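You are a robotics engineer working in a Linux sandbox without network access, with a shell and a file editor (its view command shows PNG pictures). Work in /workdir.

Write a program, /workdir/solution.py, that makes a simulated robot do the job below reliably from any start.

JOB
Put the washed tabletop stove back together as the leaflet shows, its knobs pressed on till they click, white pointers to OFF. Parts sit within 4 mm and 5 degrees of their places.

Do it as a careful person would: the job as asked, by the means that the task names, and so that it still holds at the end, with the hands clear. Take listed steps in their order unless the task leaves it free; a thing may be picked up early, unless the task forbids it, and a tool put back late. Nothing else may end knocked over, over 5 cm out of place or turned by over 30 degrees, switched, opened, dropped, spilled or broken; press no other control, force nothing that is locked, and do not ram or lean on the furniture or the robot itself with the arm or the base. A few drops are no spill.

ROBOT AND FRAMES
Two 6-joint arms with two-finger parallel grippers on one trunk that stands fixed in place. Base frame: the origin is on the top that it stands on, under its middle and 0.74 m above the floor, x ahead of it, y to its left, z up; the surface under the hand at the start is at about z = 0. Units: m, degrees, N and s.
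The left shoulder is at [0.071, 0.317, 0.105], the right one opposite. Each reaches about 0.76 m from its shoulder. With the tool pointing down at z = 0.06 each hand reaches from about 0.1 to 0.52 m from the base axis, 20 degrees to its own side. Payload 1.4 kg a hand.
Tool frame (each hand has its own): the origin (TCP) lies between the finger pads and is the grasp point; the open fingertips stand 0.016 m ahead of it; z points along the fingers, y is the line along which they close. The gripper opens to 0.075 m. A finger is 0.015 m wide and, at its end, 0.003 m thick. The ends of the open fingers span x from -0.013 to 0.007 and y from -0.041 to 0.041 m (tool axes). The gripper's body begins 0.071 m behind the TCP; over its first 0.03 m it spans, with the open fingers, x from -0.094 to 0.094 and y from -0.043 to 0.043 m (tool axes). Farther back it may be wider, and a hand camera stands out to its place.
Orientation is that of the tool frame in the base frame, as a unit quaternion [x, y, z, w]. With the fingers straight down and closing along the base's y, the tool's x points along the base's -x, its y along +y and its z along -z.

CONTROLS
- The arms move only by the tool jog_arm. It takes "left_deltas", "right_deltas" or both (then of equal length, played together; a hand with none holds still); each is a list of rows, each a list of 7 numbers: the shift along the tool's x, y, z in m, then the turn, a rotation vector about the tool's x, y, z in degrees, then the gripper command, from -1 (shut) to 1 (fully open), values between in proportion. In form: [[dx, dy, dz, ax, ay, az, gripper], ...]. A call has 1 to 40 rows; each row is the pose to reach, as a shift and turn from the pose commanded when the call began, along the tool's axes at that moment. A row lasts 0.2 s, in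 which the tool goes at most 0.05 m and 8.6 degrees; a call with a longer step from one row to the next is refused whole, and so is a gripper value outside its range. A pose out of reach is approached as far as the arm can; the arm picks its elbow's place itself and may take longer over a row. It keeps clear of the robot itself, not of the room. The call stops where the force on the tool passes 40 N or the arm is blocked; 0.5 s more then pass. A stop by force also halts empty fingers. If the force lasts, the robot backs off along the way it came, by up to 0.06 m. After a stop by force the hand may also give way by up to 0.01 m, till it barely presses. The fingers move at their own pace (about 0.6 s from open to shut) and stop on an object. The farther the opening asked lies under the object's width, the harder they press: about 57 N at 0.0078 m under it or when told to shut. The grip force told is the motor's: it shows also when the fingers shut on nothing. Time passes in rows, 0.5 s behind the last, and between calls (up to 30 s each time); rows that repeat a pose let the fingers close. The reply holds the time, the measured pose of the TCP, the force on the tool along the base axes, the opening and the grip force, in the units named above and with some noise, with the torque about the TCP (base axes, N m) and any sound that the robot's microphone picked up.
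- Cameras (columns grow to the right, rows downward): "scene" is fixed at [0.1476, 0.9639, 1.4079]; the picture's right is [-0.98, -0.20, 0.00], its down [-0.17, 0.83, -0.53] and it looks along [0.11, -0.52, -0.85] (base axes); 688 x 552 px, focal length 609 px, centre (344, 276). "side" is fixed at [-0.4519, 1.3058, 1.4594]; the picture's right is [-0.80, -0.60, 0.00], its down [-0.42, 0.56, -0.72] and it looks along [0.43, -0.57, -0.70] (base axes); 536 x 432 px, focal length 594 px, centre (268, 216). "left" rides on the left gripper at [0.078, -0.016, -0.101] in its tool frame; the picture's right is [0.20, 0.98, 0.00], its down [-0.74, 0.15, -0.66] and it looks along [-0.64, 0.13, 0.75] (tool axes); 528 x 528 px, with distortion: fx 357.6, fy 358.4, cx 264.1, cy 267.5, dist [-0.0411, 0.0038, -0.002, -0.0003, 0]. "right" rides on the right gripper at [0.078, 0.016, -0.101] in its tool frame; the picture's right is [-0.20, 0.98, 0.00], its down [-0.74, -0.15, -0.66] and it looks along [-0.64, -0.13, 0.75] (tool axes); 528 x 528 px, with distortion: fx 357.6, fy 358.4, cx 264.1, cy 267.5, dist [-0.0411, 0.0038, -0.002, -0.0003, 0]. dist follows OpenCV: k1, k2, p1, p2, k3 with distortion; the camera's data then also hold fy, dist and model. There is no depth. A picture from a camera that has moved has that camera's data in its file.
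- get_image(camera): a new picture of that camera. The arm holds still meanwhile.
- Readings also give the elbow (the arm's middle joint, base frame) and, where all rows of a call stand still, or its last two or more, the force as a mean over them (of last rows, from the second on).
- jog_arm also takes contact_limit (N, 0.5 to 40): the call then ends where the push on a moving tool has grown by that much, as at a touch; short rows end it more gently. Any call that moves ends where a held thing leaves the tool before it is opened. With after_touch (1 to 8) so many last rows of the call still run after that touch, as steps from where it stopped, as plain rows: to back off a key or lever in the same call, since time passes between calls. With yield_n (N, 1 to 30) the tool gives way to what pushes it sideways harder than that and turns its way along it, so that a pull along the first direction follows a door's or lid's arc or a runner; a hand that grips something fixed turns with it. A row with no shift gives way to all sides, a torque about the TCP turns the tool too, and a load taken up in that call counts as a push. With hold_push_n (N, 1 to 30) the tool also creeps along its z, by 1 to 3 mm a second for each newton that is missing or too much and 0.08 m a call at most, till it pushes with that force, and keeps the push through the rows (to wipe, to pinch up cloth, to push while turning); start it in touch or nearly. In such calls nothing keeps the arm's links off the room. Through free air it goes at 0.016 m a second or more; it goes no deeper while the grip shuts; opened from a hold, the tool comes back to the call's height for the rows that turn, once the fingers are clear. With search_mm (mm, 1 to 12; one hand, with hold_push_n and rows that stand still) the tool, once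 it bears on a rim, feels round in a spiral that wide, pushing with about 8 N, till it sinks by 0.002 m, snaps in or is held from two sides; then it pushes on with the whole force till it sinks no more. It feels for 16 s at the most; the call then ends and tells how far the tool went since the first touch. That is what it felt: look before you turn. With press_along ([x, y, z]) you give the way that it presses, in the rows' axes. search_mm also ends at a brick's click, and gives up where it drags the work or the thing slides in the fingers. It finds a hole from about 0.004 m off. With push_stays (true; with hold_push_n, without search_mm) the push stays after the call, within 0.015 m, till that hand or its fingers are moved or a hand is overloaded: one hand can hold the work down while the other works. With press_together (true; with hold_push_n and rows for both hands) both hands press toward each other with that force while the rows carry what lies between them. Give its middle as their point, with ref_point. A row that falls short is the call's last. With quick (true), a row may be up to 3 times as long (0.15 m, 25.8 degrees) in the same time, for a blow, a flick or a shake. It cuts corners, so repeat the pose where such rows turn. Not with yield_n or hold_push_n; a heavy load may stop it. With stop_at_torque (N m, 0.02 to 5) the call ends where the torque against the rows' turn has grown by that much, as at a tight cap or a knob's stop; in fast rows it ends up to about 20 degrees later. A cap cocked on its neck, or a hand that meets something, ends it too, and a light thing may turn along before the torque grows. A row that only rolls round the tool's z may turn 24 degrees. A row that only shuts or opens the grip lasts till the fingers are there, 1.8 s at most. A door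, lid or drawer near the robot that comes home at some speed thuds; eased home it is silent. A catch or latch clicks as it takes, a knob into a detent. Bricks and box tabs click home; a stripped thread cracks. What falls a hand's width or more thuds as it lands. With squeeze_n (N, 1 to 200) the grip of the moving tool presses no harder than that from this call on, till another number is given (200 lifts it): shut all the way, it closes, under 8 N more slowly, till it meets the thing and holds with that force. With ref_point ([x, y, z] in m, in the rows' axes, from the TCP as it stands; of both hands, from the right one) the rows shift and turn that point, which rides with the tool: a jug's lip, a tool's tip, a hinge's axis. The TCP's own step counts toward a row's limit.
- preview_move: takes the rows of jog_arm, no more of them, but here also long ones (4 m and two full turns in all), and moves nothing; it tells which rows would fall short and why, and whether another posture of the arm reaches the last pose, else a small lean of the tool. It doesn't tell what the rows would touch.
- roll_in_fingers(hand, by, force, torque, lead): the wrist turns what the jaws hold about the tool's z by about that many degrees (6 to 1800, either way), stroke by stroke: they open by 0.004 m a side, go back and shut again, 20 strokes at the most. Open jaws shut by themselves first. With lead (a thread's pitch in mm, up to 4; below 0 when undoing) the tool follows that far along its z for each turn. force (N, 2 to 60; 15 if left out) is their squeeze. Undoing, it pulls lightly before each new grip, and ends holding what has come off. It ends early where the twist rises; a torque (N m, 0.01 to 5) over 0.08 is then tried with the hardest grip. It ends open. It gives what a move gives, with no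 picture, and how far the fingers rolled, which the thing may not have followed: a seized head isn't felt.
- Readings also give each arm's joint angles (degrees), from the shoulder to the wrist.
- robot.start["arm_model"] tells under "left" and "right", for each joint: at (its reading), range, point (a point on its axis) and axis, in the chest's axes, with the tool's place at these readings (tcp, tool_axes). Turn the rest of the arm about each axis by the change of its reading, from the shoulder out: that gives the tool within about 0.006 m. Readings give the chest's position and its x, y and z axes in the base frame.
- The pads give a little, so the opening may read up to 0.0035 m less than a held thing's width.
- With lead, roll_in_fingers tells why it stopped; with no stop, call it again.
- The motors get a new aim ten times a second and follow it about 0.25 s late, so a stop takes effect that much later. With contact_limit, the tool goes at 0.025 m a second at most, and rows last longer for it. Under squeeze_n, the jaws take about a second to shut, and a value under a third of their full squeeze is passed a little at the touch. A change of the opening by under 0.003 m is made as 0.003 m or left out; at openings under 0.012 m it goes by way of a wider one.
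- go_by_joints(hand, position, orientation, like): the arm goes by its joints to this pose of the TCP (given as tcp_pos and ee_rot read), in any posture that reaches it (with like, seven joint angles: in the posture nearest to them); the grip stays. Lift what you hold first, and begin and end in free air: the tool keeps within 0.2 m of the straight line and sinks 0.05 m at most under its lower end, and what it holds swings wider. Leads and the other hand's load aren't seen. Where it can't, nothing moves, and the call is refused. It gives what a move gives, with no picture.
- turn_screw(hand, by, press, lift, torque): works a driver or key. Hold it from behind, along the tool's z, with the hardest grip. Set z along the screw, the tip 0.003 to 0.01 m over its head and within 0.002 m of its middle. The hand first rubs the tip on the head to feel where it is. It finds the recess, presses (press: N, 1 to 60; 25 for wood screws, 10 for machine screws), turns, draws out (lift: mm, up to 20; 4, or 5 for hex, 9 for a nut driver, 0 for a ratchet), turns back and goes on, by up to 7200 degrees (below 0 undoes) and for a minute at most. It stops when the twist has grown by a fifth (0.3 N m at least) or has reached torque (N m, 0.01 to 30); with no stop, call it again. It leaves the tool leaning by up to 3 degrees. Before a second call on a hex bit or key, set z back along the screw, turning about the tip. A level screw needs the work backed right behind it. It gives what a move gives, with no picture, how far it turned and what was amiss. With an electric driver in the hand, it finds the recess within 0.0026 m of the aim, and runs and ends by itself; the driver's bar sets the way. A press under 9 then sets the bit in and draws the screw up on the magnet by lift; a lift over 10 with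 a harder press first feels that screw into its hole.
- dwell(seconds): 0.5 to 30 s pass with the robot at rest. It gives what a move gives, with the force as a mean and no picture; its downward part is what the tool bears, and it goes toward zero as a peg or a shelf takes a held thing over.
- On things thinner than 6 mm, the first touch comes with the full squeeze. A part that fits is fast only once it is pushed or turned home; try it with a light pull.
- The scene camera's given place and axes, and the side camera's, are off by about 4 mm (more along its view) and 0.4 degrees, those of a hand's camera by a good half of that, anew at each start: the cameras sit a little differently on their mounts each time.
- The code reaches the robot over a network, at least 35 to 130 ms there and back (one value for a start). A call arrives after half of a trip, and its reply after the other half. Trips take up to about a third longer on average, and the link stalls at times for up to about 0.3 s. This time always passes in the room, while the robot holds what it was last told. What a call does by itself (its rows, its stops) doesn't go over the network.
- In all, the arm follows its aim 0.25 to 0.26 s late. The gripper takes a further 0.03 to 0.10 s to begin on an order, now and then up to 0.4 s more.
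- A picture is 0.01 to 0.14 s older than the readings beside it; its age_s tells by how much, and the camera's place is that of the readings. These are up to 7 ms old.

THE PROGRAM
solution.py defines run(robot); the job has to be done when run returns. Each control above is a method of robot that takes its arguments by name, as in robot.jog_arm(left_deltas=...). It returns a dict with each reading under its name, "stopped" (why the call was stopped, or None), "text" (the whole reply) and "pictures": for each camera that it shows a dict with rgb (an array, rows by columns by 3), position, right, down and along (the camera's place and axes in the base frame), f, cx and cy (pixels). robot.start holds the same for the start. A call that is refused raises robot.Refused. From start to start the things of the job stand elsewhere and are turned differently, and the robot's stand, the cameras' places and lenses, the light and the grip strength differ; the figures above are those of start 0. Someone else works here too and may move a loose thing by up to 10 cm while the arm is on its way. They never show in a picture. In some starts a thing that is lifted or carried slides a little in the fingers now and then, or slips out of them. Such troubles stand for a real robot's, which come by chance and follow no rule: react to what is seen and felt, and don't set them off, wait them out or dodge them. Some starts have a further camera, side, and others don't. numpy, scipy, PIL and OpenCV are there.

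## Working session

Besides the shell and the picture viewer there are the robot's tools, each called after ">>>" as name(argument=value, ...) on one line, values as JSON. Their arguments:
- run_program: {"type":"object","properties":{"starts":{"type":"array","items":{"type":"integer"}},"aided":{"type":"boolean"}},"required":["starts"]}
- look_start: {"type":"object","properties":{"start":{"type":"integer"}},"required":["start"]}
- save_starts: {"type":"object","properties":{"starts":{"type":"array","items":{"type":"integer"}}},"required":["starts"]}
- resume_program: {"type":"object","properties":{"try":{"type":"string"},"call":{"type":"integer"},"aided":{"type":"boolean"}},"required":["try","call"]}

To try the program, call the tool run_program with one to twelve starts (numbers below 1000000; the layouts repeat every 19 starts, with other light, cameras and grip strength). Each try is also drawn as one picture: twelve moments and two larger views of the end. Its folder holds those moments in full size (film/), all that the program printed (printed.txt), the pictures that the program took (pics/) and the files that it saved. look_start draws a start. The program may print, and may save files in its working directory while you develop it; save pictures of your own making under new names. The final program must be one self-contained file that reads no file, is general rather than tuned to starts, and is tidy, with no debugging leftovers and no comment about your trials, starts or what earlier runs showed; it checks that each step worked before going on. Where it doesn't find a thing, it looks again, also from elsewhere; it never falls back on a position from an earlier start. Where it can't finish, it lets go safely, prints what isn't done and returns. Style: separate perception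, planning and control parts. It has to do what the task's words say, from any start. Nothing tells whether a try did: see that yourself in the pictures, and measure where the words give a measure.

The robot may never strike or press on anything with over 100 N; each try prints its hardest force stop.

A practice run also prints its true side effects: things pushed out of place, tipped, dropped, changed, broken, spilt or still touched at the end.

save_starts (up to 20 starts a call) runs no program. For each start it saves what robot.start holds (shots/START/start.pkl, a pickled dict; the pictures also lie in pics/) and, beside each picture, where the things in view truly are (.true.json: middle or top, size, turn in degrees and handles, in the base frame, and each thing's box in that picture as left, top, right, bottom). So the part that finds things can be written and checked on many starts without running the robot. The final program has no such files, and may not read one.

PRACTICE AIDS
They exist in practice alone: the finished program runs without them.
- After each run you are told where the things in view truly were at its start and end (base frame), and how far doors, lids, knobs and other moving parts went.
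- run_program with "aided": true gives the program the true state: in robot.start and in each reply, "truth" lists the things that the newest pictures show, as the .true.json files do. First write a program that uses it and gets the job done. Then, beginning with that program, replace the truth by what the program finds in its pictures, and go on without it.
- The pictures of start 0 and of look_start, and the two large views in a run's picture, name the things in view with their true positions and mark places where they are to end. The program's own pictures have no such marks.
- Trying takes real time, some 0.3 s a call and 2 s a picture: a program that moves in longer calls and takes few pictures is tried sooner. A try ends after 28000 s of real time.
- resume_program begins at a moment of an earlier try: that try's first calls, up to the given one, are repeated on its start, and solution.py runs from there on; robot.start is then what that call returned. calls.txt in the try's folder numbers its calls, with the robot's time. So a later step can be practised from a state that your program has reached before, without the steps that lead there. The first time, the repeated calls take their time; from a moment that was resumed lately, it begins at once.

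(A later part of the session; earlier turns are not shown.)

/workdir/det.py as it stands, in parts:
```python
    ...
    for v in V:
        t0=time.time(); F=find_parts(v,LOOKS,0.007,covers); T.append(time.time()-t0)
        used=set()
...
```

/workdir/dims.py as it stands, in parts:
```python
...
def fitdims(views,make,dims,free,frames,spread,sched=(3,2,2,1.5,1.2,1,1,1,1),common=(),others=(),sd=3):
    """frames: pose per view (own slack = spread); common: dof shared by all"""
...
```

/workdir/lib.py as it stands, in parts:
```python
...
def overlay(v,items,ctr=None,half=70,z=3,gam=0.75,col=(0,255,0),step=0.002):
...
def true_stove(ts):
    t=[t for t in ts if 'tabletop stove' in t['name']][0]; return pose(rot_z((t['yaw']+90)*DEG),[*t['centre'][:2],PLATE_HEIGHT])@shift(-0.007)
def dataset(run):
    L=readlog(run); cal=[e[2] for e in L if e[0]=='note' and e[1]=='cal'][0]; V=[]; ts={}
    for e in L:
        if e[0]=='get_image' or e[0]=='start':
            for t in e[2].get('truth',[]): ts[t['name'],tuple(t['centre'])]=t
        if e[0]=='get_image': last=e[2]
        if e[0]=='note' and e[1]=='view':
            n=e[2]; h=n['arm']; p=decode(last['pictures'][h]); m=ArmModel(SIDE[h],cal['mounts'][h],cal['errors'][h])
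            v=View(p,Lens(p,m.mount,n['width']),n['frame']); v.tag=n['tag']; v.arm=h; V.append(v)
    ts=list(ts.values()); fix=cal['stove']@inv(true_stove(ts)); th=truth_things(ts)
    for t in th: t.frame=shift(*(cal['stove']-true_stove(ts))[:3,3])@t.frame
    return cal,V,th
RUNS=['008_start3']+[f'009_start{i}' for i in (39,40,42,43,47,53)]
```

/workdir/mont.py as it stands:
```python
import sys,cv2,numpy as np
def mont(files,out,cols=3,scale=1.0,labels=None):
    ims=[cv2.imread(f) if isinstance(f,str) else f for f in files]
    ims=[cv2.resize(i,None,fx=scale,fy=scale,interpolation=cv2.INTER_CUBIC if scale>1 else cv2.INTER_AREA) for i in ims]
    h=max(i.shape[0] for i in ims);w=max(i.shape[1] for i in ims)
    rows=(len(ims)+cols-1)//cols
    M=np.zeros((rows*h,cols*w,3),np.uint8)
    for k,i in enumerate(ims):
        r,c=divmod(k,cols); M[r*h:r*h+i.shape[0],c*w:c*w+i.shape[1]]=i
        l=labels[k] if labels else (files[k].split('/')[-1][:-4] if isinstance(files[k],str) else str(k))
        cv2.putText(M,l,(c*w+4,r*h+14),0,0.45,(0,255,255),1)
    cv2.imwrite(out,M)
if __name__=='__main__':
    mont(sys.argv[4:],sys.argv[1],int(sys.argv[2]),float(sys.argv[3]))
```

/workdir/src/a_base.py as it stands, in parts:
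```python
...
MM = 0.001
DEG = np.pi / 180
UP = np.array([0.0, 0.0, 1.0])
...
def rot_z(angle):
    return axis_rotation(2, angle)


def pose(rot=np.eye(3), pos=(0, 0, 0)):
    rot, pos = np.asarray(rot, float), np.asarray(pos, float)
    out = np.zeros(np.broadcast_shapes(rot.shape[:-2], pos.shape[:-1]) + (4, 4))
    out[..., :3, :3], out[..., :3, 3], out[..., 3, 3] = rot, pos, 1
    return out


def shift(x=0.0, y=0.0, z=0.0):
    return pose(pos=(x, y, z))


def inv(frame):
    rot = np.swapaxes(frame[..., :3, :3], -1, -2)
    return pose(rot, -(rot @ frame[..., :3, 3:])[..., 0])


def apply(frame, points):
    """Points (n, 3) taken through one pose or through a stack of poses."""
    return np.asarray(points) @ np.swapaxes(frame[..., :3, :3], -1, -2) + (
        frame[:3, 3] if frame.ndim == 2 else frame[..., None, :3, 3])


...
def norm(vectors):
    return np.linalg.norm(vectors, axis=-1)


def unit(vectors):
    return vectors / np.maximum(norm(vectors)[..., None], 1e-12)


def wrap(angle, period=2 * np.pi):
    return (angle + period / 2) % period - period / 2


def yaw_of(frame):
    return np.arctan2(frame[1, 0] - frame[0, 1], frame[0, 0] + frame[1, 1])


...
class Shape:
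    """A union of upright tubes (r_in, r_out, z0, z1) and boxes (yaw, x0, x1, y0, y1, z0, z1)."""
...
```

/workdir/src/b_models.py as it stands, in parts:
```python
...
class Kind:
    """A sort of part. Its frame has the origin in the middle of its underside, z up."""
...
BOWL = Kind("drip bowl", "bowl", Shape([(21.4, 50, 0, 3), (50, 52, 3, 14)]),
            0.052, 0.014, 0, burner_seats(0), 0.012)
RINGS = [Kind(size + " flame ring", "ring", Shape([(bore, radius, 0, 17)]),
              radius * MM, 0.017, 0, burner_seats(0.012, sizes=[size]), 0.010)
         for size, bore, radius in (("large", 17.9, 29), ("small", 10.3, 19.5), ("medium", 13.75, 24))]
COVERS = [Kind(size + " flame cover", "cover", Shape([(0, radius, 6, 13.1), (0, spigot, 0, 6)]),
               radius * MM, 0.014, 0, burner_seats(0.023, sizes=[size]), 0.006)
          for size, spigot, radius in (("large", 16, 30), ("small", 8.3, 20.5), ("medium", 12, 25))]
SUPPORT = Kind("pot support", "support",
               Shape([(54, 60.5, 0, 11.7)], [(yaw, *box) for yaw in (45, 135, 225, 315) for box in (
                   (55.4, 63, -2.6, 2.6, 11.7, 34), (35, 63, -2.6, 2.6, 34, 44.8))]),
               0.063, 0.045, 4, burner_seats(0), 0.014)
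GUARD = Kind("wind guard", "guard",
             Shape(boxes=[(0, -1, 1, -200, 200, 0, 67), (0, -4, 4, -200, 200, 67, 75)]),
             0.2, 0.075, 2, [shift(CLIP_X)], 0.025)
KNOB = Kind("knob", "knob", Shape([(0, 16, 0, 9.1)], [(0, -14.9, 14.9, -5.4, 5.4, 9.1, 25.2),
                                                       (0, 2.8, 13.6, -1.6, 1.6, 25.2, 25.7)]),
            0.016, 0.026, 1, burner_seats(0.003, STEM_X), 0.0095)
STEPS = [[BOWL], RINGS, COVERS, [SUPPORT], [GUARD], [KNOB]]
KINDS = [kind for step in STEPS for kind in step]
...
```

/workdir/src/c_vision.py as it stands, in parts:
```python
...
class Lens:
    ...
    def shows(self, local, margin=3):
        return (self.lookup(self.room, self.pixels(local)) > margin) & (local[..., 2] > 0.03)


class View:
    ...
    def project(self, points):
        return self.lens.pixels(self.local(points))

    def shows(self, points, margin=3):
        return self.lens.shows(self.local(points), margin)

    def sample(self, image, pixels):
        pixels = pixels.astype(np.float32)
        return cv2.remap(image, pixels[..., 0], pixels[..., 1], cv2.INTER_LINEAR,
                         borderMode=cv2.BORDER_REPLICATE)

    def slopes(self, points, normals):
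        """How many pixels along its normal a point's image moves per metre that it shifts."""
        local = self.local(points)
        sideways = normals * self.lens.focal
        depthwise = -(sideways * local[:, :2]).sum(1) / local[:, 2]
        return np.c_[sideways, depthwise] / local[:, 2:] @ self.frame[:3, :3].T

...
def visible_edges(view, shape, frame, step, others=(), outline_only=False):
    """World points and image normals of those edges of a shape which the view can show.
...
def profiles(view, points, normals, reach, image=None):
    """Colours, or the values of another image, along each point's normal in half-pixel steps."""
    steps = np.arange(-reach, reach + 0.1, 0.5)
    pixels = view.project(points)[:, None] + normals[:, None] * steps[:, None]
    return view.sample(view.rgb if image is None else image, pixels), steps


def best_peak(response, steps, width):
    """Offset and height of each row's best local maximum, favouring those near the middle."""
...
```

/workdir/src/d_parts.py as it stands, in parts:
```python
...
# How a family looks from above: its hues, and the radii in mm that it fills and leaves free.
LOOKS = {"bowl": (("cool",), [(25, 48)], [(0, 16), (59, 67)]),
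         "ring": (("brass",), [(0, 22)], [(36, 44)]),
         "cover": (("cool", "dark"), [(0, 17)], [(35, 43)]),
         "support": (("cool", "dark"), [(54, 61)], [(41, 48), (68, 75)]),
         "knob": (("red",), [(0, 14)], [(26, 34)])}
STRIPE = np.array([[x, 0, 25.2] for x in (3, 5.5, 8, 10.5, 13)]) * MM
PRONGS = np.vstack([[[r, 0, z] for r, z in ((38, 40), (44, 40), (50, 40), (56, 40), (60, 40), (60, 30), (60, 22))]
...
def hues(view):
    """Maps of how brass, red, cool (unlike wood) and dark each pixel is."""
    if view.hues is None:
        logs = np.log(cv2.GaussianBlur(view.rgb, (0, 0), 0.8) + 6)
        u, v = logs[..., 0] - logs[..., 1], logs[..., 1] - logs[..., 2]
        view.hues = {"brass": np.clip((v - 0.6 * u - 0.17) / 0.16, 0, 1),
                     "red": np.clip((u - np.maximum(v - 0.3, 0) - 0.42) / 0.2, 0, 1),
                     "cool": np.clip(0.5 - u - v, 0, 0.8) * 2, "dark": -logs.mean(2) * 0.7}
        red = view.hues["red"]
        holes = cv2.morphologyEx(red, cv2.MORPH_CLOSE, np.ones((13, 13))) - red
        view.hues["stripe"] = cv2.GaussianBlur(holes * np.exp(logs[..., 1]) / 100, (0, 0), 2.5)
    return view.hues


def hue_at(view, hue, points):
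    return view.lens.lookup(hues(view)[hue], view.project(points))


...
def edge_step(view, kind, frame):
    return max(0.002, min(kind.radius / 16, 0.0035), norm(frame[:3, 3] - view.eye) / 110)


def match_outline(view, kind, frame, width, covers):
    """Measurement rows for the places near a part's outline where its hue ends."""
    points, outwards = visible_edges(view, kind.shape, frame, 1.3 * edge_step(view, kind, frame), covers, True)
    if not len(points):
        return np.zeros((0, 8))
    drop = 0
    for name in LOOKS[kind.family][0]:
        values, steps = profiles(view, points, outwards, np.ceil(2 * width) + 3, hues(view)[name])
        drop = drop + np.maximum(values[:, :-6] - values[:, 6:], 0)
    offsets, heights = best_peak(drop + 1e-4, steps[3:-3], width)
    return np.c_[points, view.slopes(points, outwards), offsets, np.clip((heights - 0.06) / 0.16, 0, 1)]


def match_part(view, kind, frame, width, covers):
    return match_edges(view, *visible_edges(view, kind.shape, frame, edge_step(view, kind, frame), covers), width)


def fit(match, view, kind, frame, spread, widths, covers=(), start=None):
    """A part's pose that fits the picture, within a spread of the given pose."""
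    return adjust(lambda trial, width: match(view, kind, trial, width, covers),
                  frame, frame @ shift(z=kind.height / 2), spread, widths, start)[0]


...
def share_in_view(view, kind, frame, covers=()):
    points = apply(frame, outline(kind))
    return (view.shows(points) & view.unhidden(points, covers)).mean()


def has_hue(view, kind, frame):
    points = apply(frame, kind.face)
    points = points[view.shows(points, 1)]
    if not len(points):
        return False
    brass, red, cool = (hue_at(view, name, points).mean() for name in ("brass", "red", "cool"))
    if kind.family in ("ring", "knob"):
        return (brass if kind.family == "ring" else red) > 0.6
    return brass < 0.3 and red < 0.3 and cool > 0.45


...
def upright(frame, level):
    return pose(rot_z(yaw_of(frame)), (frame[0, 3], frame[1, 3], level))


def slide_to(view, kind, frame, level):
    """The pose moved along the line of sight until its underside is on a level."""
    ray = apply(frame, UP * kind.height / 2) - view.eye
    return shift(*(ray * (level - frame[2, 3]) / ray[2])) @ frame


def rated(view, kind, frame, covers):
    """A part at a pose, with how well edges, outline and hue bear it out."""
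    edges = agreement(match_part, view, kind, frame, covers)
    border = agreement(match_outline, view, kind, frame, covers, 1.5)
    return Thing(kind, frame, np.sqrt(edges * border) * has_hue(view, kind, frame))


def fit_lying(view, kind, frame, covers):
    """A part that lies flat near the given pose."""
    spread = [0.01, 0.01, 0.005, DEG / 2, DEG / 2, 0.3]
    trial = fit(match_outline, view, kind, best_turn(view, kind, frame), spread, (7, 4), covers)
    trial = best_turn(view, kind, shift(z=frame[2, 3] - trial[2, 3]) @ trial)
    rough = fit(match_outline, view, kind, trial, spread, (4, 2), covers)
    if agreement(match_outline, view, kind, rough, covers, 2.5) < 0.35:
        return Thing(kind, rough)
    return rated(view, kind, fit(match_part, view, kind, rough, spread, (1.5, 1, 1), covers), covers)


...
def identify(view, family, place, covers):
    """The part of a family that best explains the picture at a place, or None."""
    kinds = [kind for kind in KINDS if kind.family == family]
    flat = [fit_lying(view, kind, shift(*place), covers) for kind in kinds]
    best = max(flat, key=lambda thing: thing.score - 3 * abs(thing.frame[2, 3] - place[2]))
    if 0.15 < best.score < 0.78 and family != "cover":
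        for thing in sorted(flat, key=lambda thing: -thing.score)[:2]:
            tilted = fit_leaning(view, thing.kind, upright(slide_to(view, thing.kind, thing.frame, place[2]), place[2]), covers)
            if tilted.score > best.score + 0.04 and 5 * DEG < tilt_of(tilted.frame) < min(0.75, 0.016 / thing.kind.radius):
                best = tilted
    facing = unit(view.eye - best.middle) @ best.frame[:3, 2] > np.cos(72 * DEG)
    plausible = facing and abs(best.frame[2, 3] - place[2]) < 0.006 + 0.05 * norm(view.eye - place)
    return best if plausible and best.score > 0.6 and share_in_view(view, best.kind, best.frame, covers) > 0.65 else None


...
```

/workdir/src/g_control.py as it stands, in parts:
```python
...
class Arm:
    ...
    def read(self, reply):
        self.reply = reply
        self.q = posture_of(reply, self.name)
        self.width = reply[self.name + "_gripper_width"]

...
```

View /workdir/v/a.png

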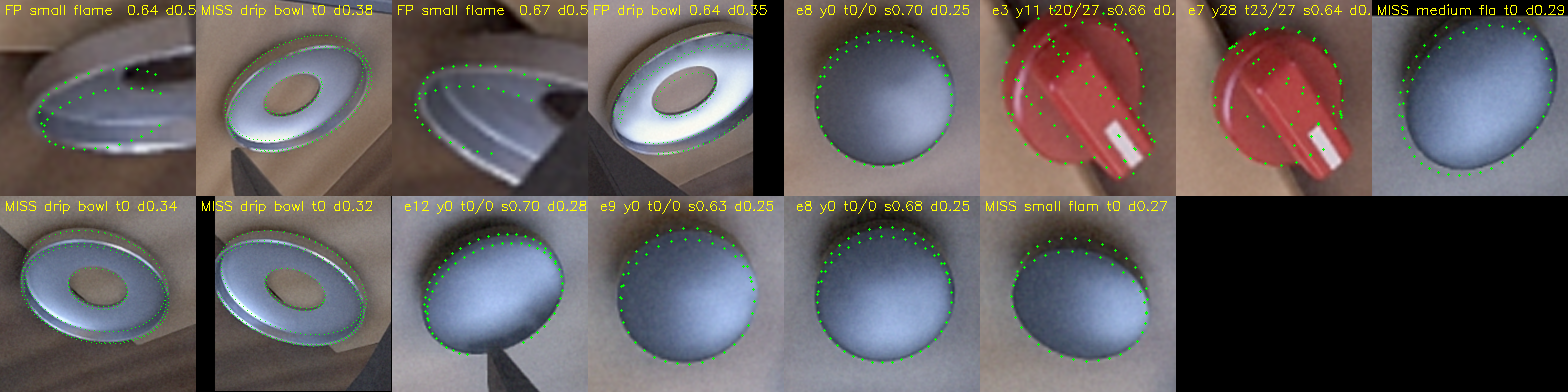

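```bash
cd /workdir && export OMP_NUM_THREADS=1 && python3 - <<'E'
p='/workdir/src/d_parts.py'; s=open(p).read()
s=s.replace('''    points, outwards = visible_edges(view, kind.shape, frame, 1.3 *''','''    shape = TOPS.get(kind, kind.shape)
    points, outwards = visible_edges(view, shape, frame, 1.3 *''')
s=s.replace('''STRIPE = np''','''# Shiny side walls mirror the wood, so of these parts only the top keeps its hue.
TOPS = {kind: Shape([(0, kind.radius / MM, top - 0.5, top)])
        for kind, top in [(BOWL, 14)] + [(cover, 13.1) for cover in COVERS]}
STRIPE = np''')
open(p,'w').write(s)
E
cat > t.py <<'E'
from dims import *
import collections
D=collections.defaultdict(list)
for run in RUNS:
    cal,V,th=dataset(run)
    for v in V:
        for t in th:
            if t.kind is GUARD or t.tilt>1 or norm(t.middle-v.eye)>0.27 or share_in_view(v,t.kind,t.frame)<0.95: continue
            F=t.frame.copy(); F[2,3]=0.01 if F[2,3]>0.005 else 0
            f=fit_lying(v,t.kind,F,[])
            if f.score>0.6: D[t.kind.name].append((v,upright(slide_to(v,t.kind,f.frame,F[2,3]),F[2,3]),f.frame[2,3]-F[2,3],f.score))
for k,L in D.items(): print(k,len(L),'dz',np.mean([l[2] for l in L]).round(4)*1e3,np.std([l[2] for l in L]).round(4)*1e3,'score',np.min([l[3] for l in L]).round(2))
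sp=[.002,.002,.0003,.003,.003,.05]
def go(name,make,dims,free): L=D[name]; print(name,end=' '); return fitdims([l[0] for l in L],make,dims,free,[l[1] for l in L],sp,sched=(2,1.5,1,1,1,1))
for k in RINGS: go(k.name,lambda a,b,h:Shape([(a,b,0,h)]),dict(a=k.shape.tubes[0,0]*1e3,b=k.radius*1e3,h=17),['a','b','h'])
for k in COVERS: go(k.name,lambda b,l,h:Shape([(0,b,l,h)]),dict(b=k.radius*1e3,l=6,h=13.1),['b','l'])
go(BOWL.name,lambda a,f,b,c,h:Shape([(a,b,0,f),(b,c,f,h)]),dict(a=21.4,f=3,b=50,c=52,h=14),['a','b','c','f'])
go(SUPPORT.name,lambda a,b,h,c,d,e,w,u,t:Shape([(a,b,0,h)],[(yaw,*box) for yaw in (45,135,225,315) for box in ((c,d,-w,w,h,u),(e,d,-w,w,u,t))]),dict(a=54,b=60.5,h=11.7,c=55.4,d=63,e=35,w=2.6,u=34,t=44.8),list('abhcdewut'))
go(KNOB.name,lambda r,h,l,w,t,a,b,c:Shape([(0,r,0,h)],[(0,-l,l,-w,w,h,t),(0,a,b,-c,c,t,t+.5)]),dict(r=16,h=9.1,l=14.9,w=5.4,t=25.2,a=2.8,b=13.6,c=1.6),list('rhlwtabc'))
ims=[]
for k in [COVERS[0].name,COVERS[2].name,RINGS[0].name,KNOB.name]:
    kind=[x for x in KINDS if x.name==k][0]
    for v,F,_,_ in sorted(D[k],key=lambda l:-unit(l[0].eye-l[1][:3,3])[2])[::max(1,len(D[k])//5)][:5]:
        h=kind.radius*1.4/norm(F[:3,3]-v.eye)*358; ims.append(overlay(v,[(kind.shape,F)],F[:3,3]+UP*0.01,half=h,z=150/h,gam=0.6,step=0.006))
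mont(ims,'v/a.png',5,1.0)
E
python3 t.py
```

```text
drip bowl 11 dz 0.1 1.1 score 0.68
small flame cover 9 dz 0.1 0.7 score 0.76
medium flame cover 6 dz 1.0 0.4 score 0.73
small flame ring 8 dz -2.8 1.7 score 0.66
medium flame ring 6 dz -3.2 1.2 score 0.72
knob 15 dz 0.8 2.0 score 0.7
large flame cover 8 dz 0.2 0.7 score 0.74
large flame ring 6 dz -3.0 1.1 score 0.76
large flame ring 6 {'a': 17.5, 'b': 28.6, 'h': 16.77} common [] med 0.29
small flame ring 8 {'a': 9.96, 'b': 19.14, 'h': 16.93} common [] med 0.3
medium flame ring 6 {'a': 13.42, 'b': 23.57, 'h': 17.23} common [] med 0.29
large flame cover 8 {'b': 30.02, 'l': 5.86, 'h': 13.1} common [] med 0.21
small flame cover 9 {'b': 20.51, 'l': 5.96, 'h': 13.1} common [] med 0.17
medium flame cover 6 {'b': 25.12, 'l': 6.09, 'h': 13.1} common [] med 0.17
drip bowl 11 {'a': 21.09, 'f': 4.33, 'b': 50.19, 'c': 51.75, 'h': 14.0} common [] med 0.37
pot support Traceback (most recent call last):
  File "/workdir/t.py", line 18, in <module>
    go(SUPPORT.name,lambda a,b,h,c,d,e,w,u,t:Shape([(a,b,0,h)],[(yaw,*box) for yaw in (45,135,225,315) for box in ((c,d,-w,w,h,u),(e,d,-w,w,u,t))]),dict(a=54,b=60.5,h=11.7,c=55.4,d=63,e=35,w=2.6,u=34,t=44.8),list('abhcdewut'))
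    ~~^^^^^^^^^^^^^^^^^^^^^^^^^^^^^^^^^^^^^^^^^^^^^^^^^^^^^^^^^^^^^^^^^^^^^^^^^^^^^^^^^^^^^^^^^^^^^^^^^^^^^^^^^^^^^^^^^^^^^^^^^^^^^^^^^^^^^^^^^^^^^^^^^^^^^^^^^^^^^^^^^^^^^^^^^^^^^^^^^^^^^^^^^^^^^^^^^^^^^^^^^^^^^^^^^^^^^^^^^^^^
  File "/workdir/t.py", line 14, in go
    def go(name,make,dims,free): L=D[name]; print(name,end=' '); return fitdims([l[0] for l in L],make,dims,free,[l[1] for l in L],sp,sched=(2,1.5,1,1,1,1))
                                                                        ~~~~~~~^^^^^^^^^^^^^^^^^^^^^^^^^^^^^^^^^^^^^^^^^^^^^^^^^^^^^^^^^^^^^^^^^^^^^^^^^^^^^
  File "/workdir/dims.py", line 26, in fitdims
    J=np.vstack(rows); r=np.concatenate(offs); w0=np.concatenate(ws); dx=np.zeros(len(x))
    return _nx.concatenate(arrs, 0, dtype=dtype, casting=casting)
           ~~~~~~~~~~~~~~~^^^^^^^^^^^^^^^^^^^^^^^^^^^^^^^^^^^^^^^
ValueError: need at least one array to concatenate
```

View /workdir/v/a.png

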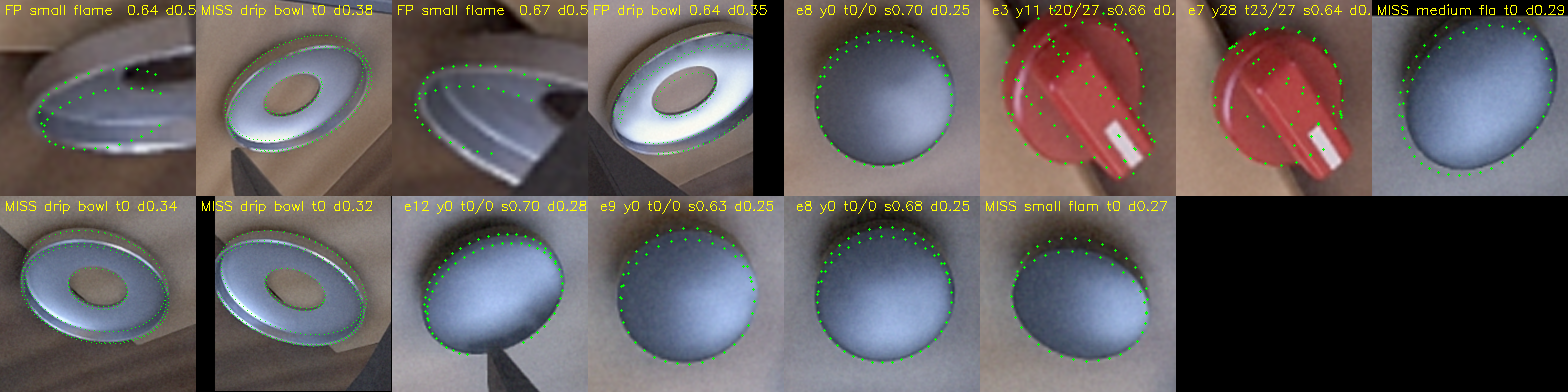

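```bash
cd /workdir && export OMP_NUM_THREADS=1 && sed -i 's/(("large", 17.9, 29), ("small", 10.3, 19.5), ("medium", 13.75, 24))/(("large", 17.5, 28.6), ("small", 10, 19.15), ("medium", 13.45, 23.6))/' src/b_models.py && sed -i 's/t.kind,t.frame)<0.95/t.kind,t.frame)<(0.75 if t.kind is SUPPORT else 0.95)/; /^for k in RINGS/d; /^for k in COVERS/d; /^go(BOWL/d' t.py && python3 t.py
```

```text
drip bowl 11 dz 0.1 1.1 score 0.68
small flame cover 9 dz 0.1 0.7 score 0.76
medium flame cover 6 dz 1.0 0.4 score 0.73
small flame ring 8 dz 0.3 2.1 score 0.68
medium flame ring 6 dz 0.1 1.0 score 0.73
pot support 16 dz -1.8 1.9 score 0.64
knob 15 dz 0.8 2.0 score 0.7
large flame cover 8 dz 0.2 0.7 score 0.74
large flame ring 6 dz -0.4 1.3 score 0.78
pot support 16 {'a': 53.52, 'b': 59.86, 'h': 11.52, 'c': 54.98, 'd': 62.0, 'e': 34.48, 'w': 2.67, 'u': 34.19, 't': 44.43} common [] med 0.33
knob 15 {'r': 16.13, 'h': 8.79, 'l': 14.55, 'w': 5.43, 't': 24.85, 'a': 1.87, 'b': 13.8, 'c': 1.71} common [] med 0.3
```

View /workdir/v/a.png

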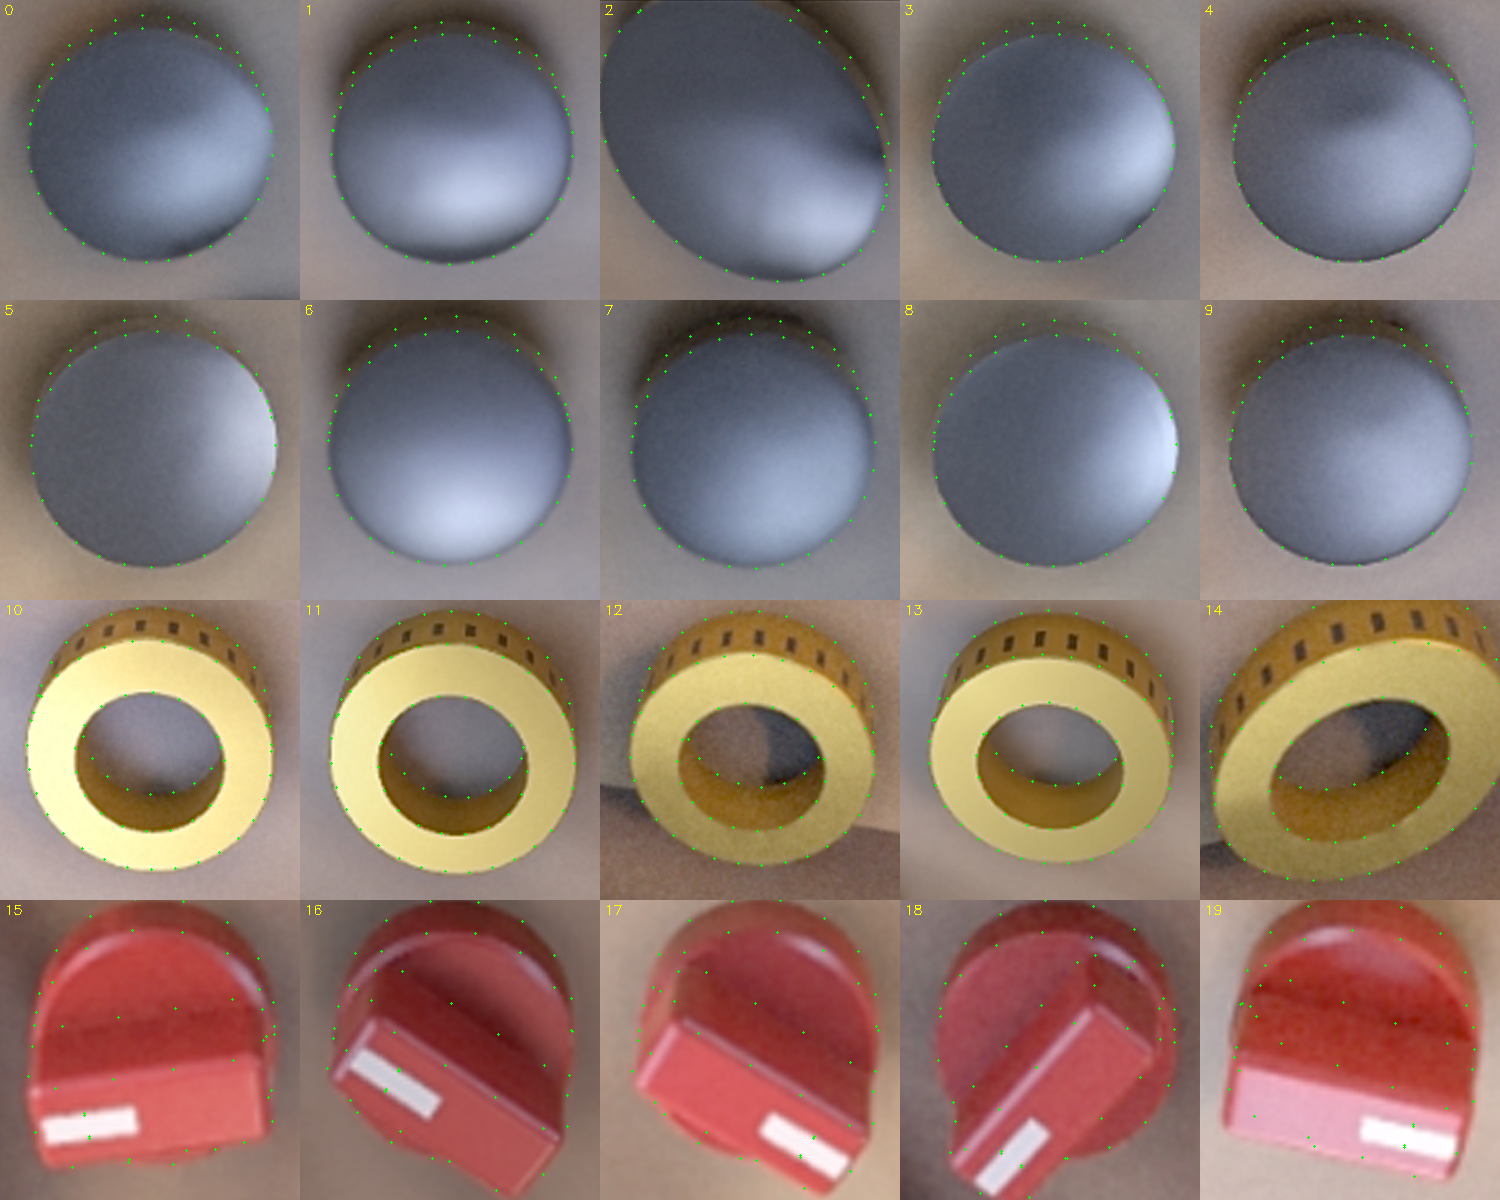

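```bash
cd /workdir && export OMP_NUM_THREADS=1 && python3 - <<'E'
p='/workdir/src/b_models.py'; s=open(p).read()
s=s.replace("Shape([(54, 60.5, 0, 11.7)]","Shape([(53.5, 59.9, 0, 11.6)]").replace("(55.4, 63, -2.6, 2.6, 11.7, 34), (35, 63, -2.6, 2.6, 34, 44.8)","(55, 62, -2.6, 2.6, 11.6, 34.2), (34.5, 62, -2.6, 2.6, 34.2, 44.5)")
a=s.index('KNOB = Kind'); b=s.index('            0.016, 0.026, 1')
s=s[:a]+'''POINTER = (0, 1.9, 13.8, -1.7, 1.7, 25, 25.5)
KNOB = Kind("knob", "knob", Shape([(0, 16.1, 0, 8.9)], [(0, -14.6, 14.6, -5.4, 5.4, 8.9, 25), POINTER]),
'''+s[b:]
open(p,'w').write(s)
p='/workdir/src/d_parts.py'; s=open(p).read()
a=s.index('def match_outline'); b=s.index('def match_part')
s=s[:a]+'''def match_outline(view, kind, frame, width, covers):
    """Measurement rows for the places near a part's outline where its hue ends."""
    step = edge_step(view, kind, frame)
    points, outwards = visible_edges(view, TOPS.get(kind, kind.shape), frame, 1.3 * step, covers, True)
    if kind is KNOB:
        stripe, away = visible_edges(view, Shape(boxes=[POINTER]), frame, 0.0012, covers, True)
        points, outwards = np.vstack([points, stripe]), np.vstack([outwards, -away])
    if not len(points):
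        return np.zeros((0, 8))
    drop = 0
    for name in LOOKS[kind.family][0]:
        values, steps = profiles(view, points, outwards, np.ceil(2 * width) + 3, hues(view)[name])
        drop = drop + np.maximum(values[:, :-4] - values[:, 4:], 0)
    offsets, heights = best_peak(drop + 1e-4, steps[2:-2], width)
    return np.c_[points, view.slopes(points, outwards), offsets, np.clip((heights - 0.04) / 0.12, 0, 1)]


'''+s[b:]
s=s.replace('''"knob": (("red",), [(0, 14)], [(26, 34)])}''','''"knob": (("red",), [(0, 14)], [(26, 34)]),
         "guard": (("cool", "dark"), [], [])}''')
s=s.replace('''        for kind, top in [(BOWL, 14)] + [(cover, 13.1) for cover in COVERS]}
''','''        for kind, top in [(BOWL, 14)] + [(cover, 13.1) for cover in COVERS]}
TOPS[GUARD] = Shape(boxes=[(0, -4, 4, -200, 200, 67, 75)])
''')
s=s.replace('''"red": np.clip((u - np.maximum(v - 0.3, 0) - 0.42) / 0.2, 0, 1),''','''"red": np.clip((u - 0.7 * v - 0.27) / 0.3, 0, 1),''')
s+='''

def find_guard(views, level):
    """Rough pose of the guard standing on a level: a long grey bar at the height of its trim."""
    cell = 0.002
    x, y = np.meshgrid(np.arange(0, 0.75, cell), np.arange(-0.9, 0.9, cell), indexing="ij")
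    points = np.stack([x, y, 0 * x + level + GUARD.height - 0.002], -1)
    total, count = 0, 0
    for view in views:
        shown = (view.shows(points) & (norm(points - view.eye) < 0.5)).astype(np.float32)
        patch = view.sample(hues(view)["cool"] + 0.5 * hues(view)["dark"], view.project(points))
        ridge = np.clip(cv2.morphologyEx(patch, cv2.MORPH_TOPHAT, np.ones((9, 9))), 0, 0.4)
        total, count = total + ridge * shown, count + shown
    evidence = total / (count + 0.3)
    u, v = np.mgrid[-110:111, -110:111] * cell
    best = 0.05, None
    for yaw in np.arange(0, 180, 1.5) * DEG:
        across, along = abs(u * np.cos(yaw) + v * np.sin(yaw)), abs(v * np.cos(yaw) - u * np.sin(yaw))
        bar = (across < 0.004) & (along < 0.2)
        beside = (across < 0.014) & (along < 0.215) & ((across > 0.007) | (along > 0.203))
        score = cv2.filter2D(evidence, -1, (bar / bar.sum() - beside / beside.sum()).astype(np.float32))
        index = np.unravel_index(score.argmax(), score.shape)
        if score[index] > best[0]:
            best = score[index], pose(rot_z(yaw), (x[index], y[index], level))
    return best[1]
'''
open(p,'w').write(s)
E
sed -i 's/find_parts(v,LOOKS,0.007,covers)/find_parts(v,list(LOOKS)[:5],0.007,covers)/' det.py
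cat > t.py <<'E'
from lib import *
for run in RUNS:
    cal,V,th=dataset(run); g=[t for t in th if t.kind is GUARD][0]; t0=time.time()
    G=find_guard([v for v in V if v.tag=='sweep' and v.arm=='right'],0.01)
    print(run,None if G is None else (apply(inv(g.frame),G[:3,3])*1e3,(wrap(yaw_of(G)-yaw_of(g.frame),np.pi)/DEG).round(1)),round(time.time()-t0,1))
E
python3 t.py & time python3 det.py; wait
```

```text
008_start3 (array([-3.15, 10.96, -0.5 ]), np.float64(-2.0)) 2.4
009_start39 (array([-0.62,  1.58, -0.5 ]), np.float64(0.0)) 2.3
009_start40 (array([-1.68, 65.05, -0.5 ]), np.float64(0.0)) 2.4
009_start42 (array([ 1.78, -1.99, -0.5 ]), np.float64(0.0)) 2.3
009_start43 (array([-0.68, -3.38, -0.5 ]), np.float64(0.0)) 2.4
009_start47 (array([  0.18, -23.45,  -0.5 ]), np.float64(0.5)) 2.3
009_start53 (array([ 0.79, 12.49, -0.5 ]), np.float64(0.5)) 2.3
('bowl', np.False_) 67 med [ 2.52 -0.02  0.    0.62  0.78] p95 [22.9   1.73  0.    1.46  0.82] minscore 0.61
('bowl', np.True_) 13 med [ 4.28 -0.22  0.    0.92  0.73] p95 [24.09  2.02  0.    1.77  0.78] minscore 0.67
('cover', np.False_) 56 med [ 2.77 -1.07  0.    0.08  0.82] p95 [22.53  0.88  0.    0.16  0.87] minscore 0.71
('cover', np.True_) 27 med [2.46 0.38 0.   0.1  0.84] p95 [15.76  1.28  0.    0.2   0.88] minscore 0.72
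('knob', np.False_) 30 med [2.94 0.36 0.65 0.06 0.83] p95 [5.55 6.73 4.11 0.7  0.89] minscore 0.64
('knob', np.True_) 18 med [1.51 1.14 0.58 0.17 0.84] p95 [ 4.42 10.52  2.14  1.72  0.87] minscore 0.78
('ring', np.False_) 67 med [ 2.96 -1.32  0.    0.1   0.82] p95 [13.74  0.89  0.    3.72  0.89] minscore 0.64
('ring', np.True_) 23 med [ 2.47 -0.57  0.    0.12  0.84] p95 [7.14 1.27 0.   0.67 0.89] minscore 0.67
('support', np.False_) 51 med [ 2.41 -0.61  0.    0.29  0.81] p95 [7.71 2.2  0.   1.6  0.85] minscore 0.64
('support', np.True_) 23 med [ 1.92 -0.35  0.    0.31  0.82] p95 [11.48  3.86  0.    2.29  0.85] minscore 0.62
Counter({'bowl': 5, 'knob': 3, 'farkind': 2, 'ring': 2, 'support': 1, 'cover': 1}) 42 time 1.0 2.79
real	3m26.247s
user	3m43.397s
sys	0m1.151s
```

View /workdir/v/a.png

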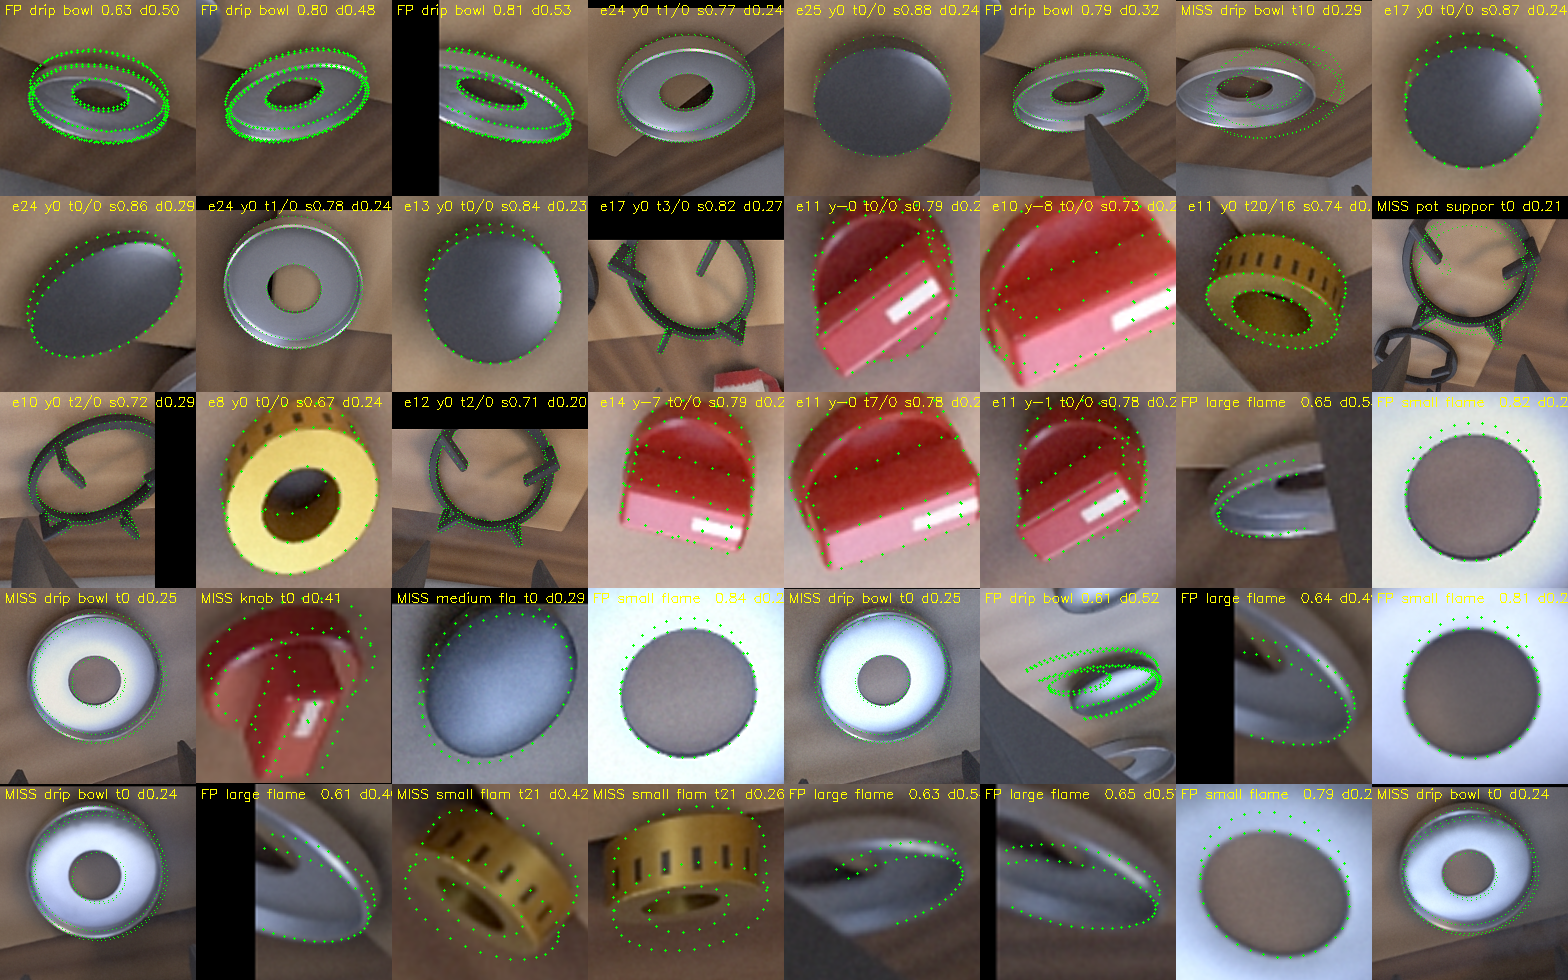

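```bash
cd /workdir && export OMP_NUM_THREADS=1 && python3 - <<'E'
p='/workdir/src/d_parts.py'; s=open(p).read()
s=s.replace('''"bowl": (("cool",),''','''"bowl": (("cool", "light"),''')
s=s.replace('''"dark": -logs.mean(2) * 0.7}
''','''"dark": -logs.mean(2) * 0.7}
        view.hues["light"] = -view.hues["dark"]
''').replace("cool (unlike wood) and dark each","cool (unlike wood), dark and light each")
s=s.replace('''    return rated(view, kind, fit(match_part, view, kind, rough, spread, (1.5, 1, 1), covers), covers)
''','''    starts = [slide_to(view, kind, rough, frame[2, 3] + dz) for dz in (-0.007, 0.003)] if kind is KNOB else [rough]
    fits = [fit(match_part, view, kind, start, spread, (2, 1.2, 1, 1), covers) for start in starts]
    return max((rated(view, kind, trial, covers) for trial in fits), key=lambda thing: thing.score)
''')
s=s.replace("> np.cos(72 * DEG)","> np.cos((62 if family == \"cover\" else 72) * DEG)")
open(p,'w').write(s)
p='/workdir/lib.py'; s=open(p).read()
s=s.replace("for t in th: t.frame=shift(*(cal['stove']-true_stove(ts))[:3,3])@t.frame","for t in th: t.frame=(fix if run.startswith('008') else shift(*(cal['stove']-true_stove(ts))[:3,3]))@t.frame")
open(p,'w').write(s)
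E
python3 det.py 008_start3 009_start40 009_start53 > o1.txt & sed 's#v/a.png#v/b.png#' det.py > det2.py; python3 det2.py 009_start42 009_start43 009_start47; wait; cat o1.txt; python3 -c "
import cv2,numpy as np
a,b=cv2.imread('v/a.png'),cv2.imread('v/b.png'); cv2.imwrite('v/a.png',np.vstack([a,b]))"
```

```text
('bowl', np.False_) 31 med [2.   0.22 0.   0.56 0.8 ] p95 [5.04 1.9  0.   1.22 0.84] minscore 0.64
('bowl', np.True_) 8 med [2.32 0.09 0.   0.82 0.77] p95 [4.98 2.1  0.   1.77 0.78] minscore 0.71
('cover', np.False_) 20 med [ 2.65 -0.73  0.    0.05  0.82] p95 [4.31 1.35 0.   0.17 0.86] minscore 0.75
('cover', np.True_) 14 med [2.14 0.7  0.   0.12 0.83] p95 [3.39 1.31 0.   0.22 0.87] minscore 0.76
('knob', np.False_) 16 med [ 2.5  -0.98  1.14  0.06  0.83] p95 [5.16 2.6  2.95 0.11 0.88] minscore 0.78
('knob', np.True_) 10 med [1.38 0.81 0.71 0.16 0.85] p95 [3.11 2.3  1.44 0.25 0.88] minscore 0.78
('ring', np.False_) 33 med [ 2.98 -2.03  0.    0.09  0.84] p95 [ 3.74 -0.18  0.    1.89  0.89] minscore 0.74
('ring', np.True_) 8 med [ 3.03 -1.62  0.    0.06  0.85] p95 [ 3.51 -0.33  0.    1.29  0.88] minscore 0.79
('support', np.False_) 24 med [ 2.23 -2.    0.    0.28  0.81] p95 [ 3.38 -0.16  0.    0.62  0.85] minscore 0.76
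('support', np.True_) 11 med [ 2.06 -1.1   0.    0.34  0.82] p95 [3.06 0.27 0.   0.63 0.84] minscore 0.73
Counter({'ring': 2, 'cover': 1, 'bowl': 1}) 7 time 1.1 2.77
('bowl', np.False_) 24 med [2.5  0.69 0.   0.6  0.75] p95 [4.89 1.81 0.   1.04 0.83] minscore 0.62
('bowl', np.True_) 5 med [ 3.04 -0.4   0.    0.85  0.73] p95 [4.21 0.27 0.   1.22 0.79] minscore 0.62
('cover', np.False_) 27 med [ 3.25 -1.82  0.    0.09  0.83] p95 [5.23 0.29 0.   0.15 0.88] minscore 0.72
('cover', np.True_) 7 med [ 2.44 -0.06  0.    0.08  0.8 ] p95 [2.83 0.92 0.   0.17 0.87] minscore 0.73
('knob', np.False_) 11 med [ 3.71 -0.09  0.71  0.07  0.83] p95 [15.64 10.2   3.39  0.27  0.89] minscore 0.63
('knob', np.True_) 6 med [2.88 2.04 0.64 0.15 0.84] p95 [17.64 10.97  1.78  4.87  0.87] minscore 0.78
('ring', np.False_) 20 med [ 3.43 -1.2   0.    0.1   0.81] p95 [17.76  1.25  0.    4.09  0.89] minscore 0.64
('ring', np.True_) 12 med [2.22 0.01 0.   0.14 0.79] p95 [21.61  2.21  0.    0.53  0.88] minscore 0.68
('support', np.False_) 17 med [3.11 0.01 0.   0.35 0.78] p95 [7.09 2.33 0.   1.1  0.86] minscore 0.64
('support', np.True_) 6 med [1.8  0.14 0.   0.31 0.75] p95 [15.17  3.52  0.    0.82  0.85] minscore 0.64
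Counter({'knob': 4, 'support': 3, 'ring': 2, 'bowl': 1}) 30 time 1.1 2.8
```

View /workdir/v/a.png

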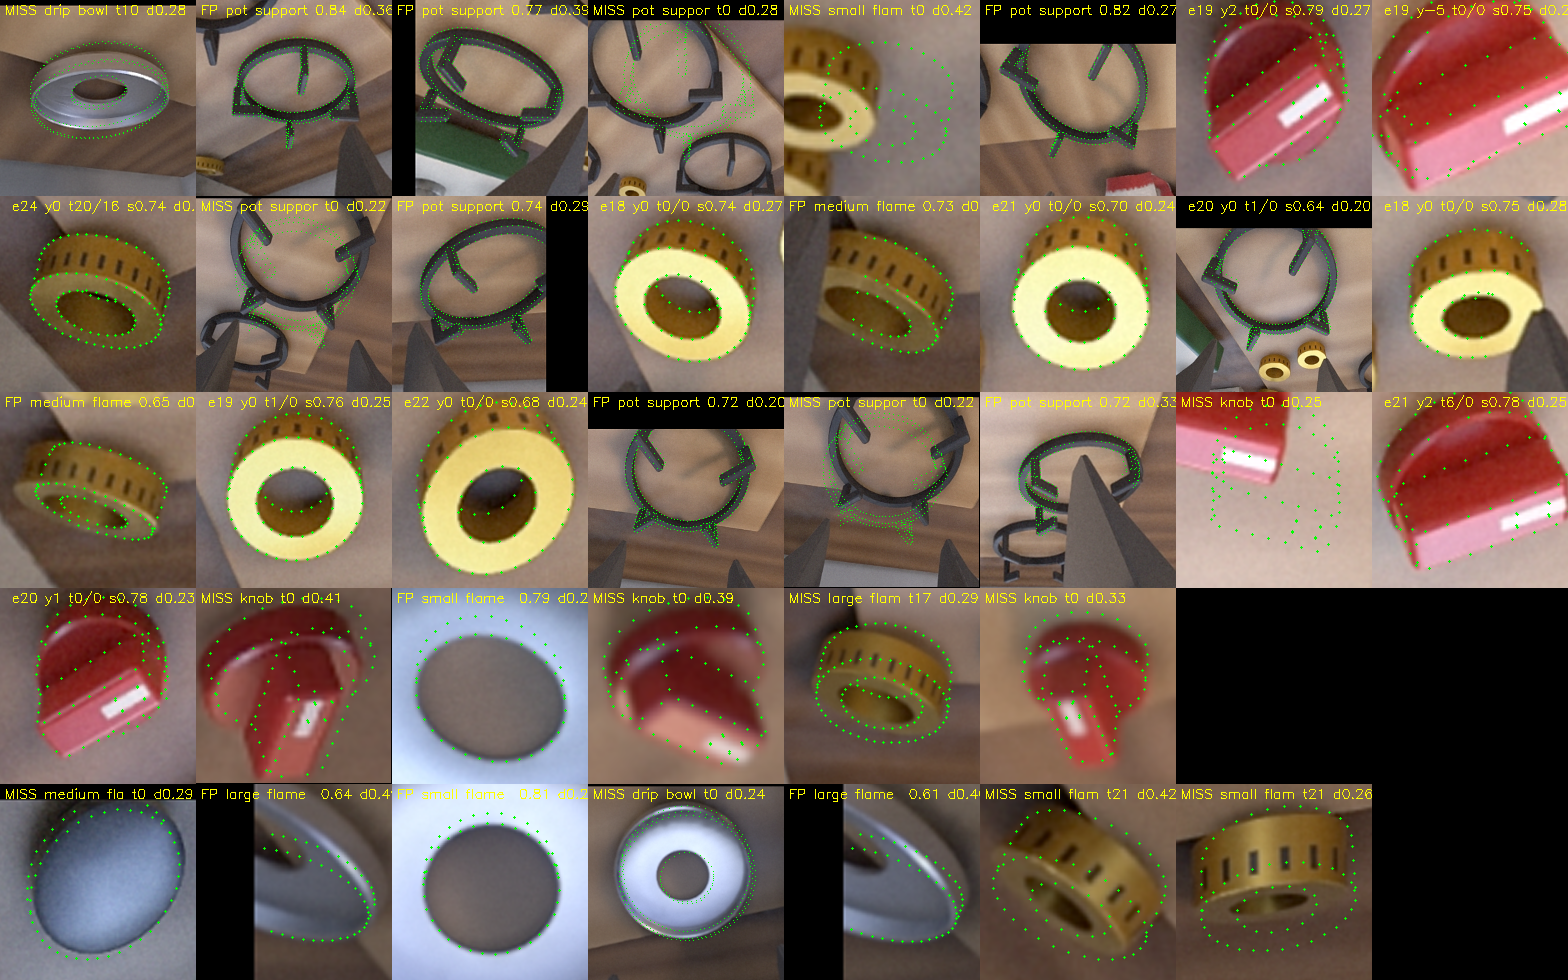

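```bash
cd /workdir && export OMP_NUM_THREADS=1 && python3 - <<'E'
p='/workdir/src/d_parts.py'; s=open(p).read()
s=s.replace('''    starts = [slide_to(view, kind, rough, frame[2, 3] + dz) for dz in (-0.007, 0.003)] if kind is KNOB else [rough]
''','''    starts = [rough] + [slide_to(view, kind, rough, frame[2, 3] + dz) for dz in (0.003, -0.007)
                        if kind in (KNOB, BOWL) and abs(rough[2, 3] - frame[2, 3] - dz) > 0.003]
''')
s=s.replace('''    return brass < 0.3 and red < 0.3 and cool > 0.45
''','''    around = hue_at(view, "cool", apply(frame, kind.face * [1.8, 1.8, 1])).mean()
    return brass < 0.3 and red < 0.3 and cool > max(0.45, around - 0.25 if kind.family == "cover" else 0)
''')
s=s.replace('''        points, outwards = np.vstack([points, stripe]), np.vstack([outwards, -away])
''','''        points, outwards = np.vstack([points, stripe]), np.vstack([outwards, -away])
''').replace('''    if kind is KNOB:
        stripe, away = visible_edges(view, Shape(boxes=[POINTER]), frame, 0.0012, covers, True)
        points, outwards = np.vstack([points, stripe]), np.vstack([outwards, -away])
''','''    if kind in GAPS:
        inner, away = visible_edges(view, GAPS[kind], frame, 0.6 * step, covers, True)
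        points, outwards = np.vstack([points, inner]), np.vstack([outwards, -away])
''')
s=s.replace('''STRIPE = np''','''GAPS = {KNOB: Shape(boxes=[POINTER]), BOWL: Shape([(0, 21.3, 2.5, 3)])}
STRIPE = np''')
open(p,'w').write(s)
E
python3 det.py 009_start39 009_start40 009_start53 > o1.txt & python3 det2.py 009_start42 009_start43 009_start47 | grep -e bowl -e Count; wait; grep -e bowl -e Count o1.txt; python3 -c "
import cv2,numpy as np
a,b=cv2.imread('v/a.png'),cv2.imread('v/b.png'); cv2.imwrite('v/a.png',np.vstack([a,b]))"
```

```text
('bowl', np.False_) 30 med [1.83 0.08 0.   0.6  0.8 ] p95 [5.74 1.94 0.   1.08 0.84] minscore 0.68
('bowl', np.True_) 9 med [2.4  0.05 0.   0.64 0.75] p95 [4.9  0.84 0.   1.66 0.78] minscore 0.63
Counter({'ring': 2, 'cover': 1}) 5 time 1.13 2.83
('bowl', np.False_) 25 med [ 3.4  -1.42  0.    0.72  0.71] p95 [6.61 1.24 0.   1.49 0.85] minscore 0.61
('bowl', np.True_) 6 med [ 3.95 -1.42  0.    0.69  0.67] p95 [ 4.82 -0.14  0.    1.56  0.79] minscore 0.62
Counter({'ring': 1}) 1 time 1.16 3.06
```

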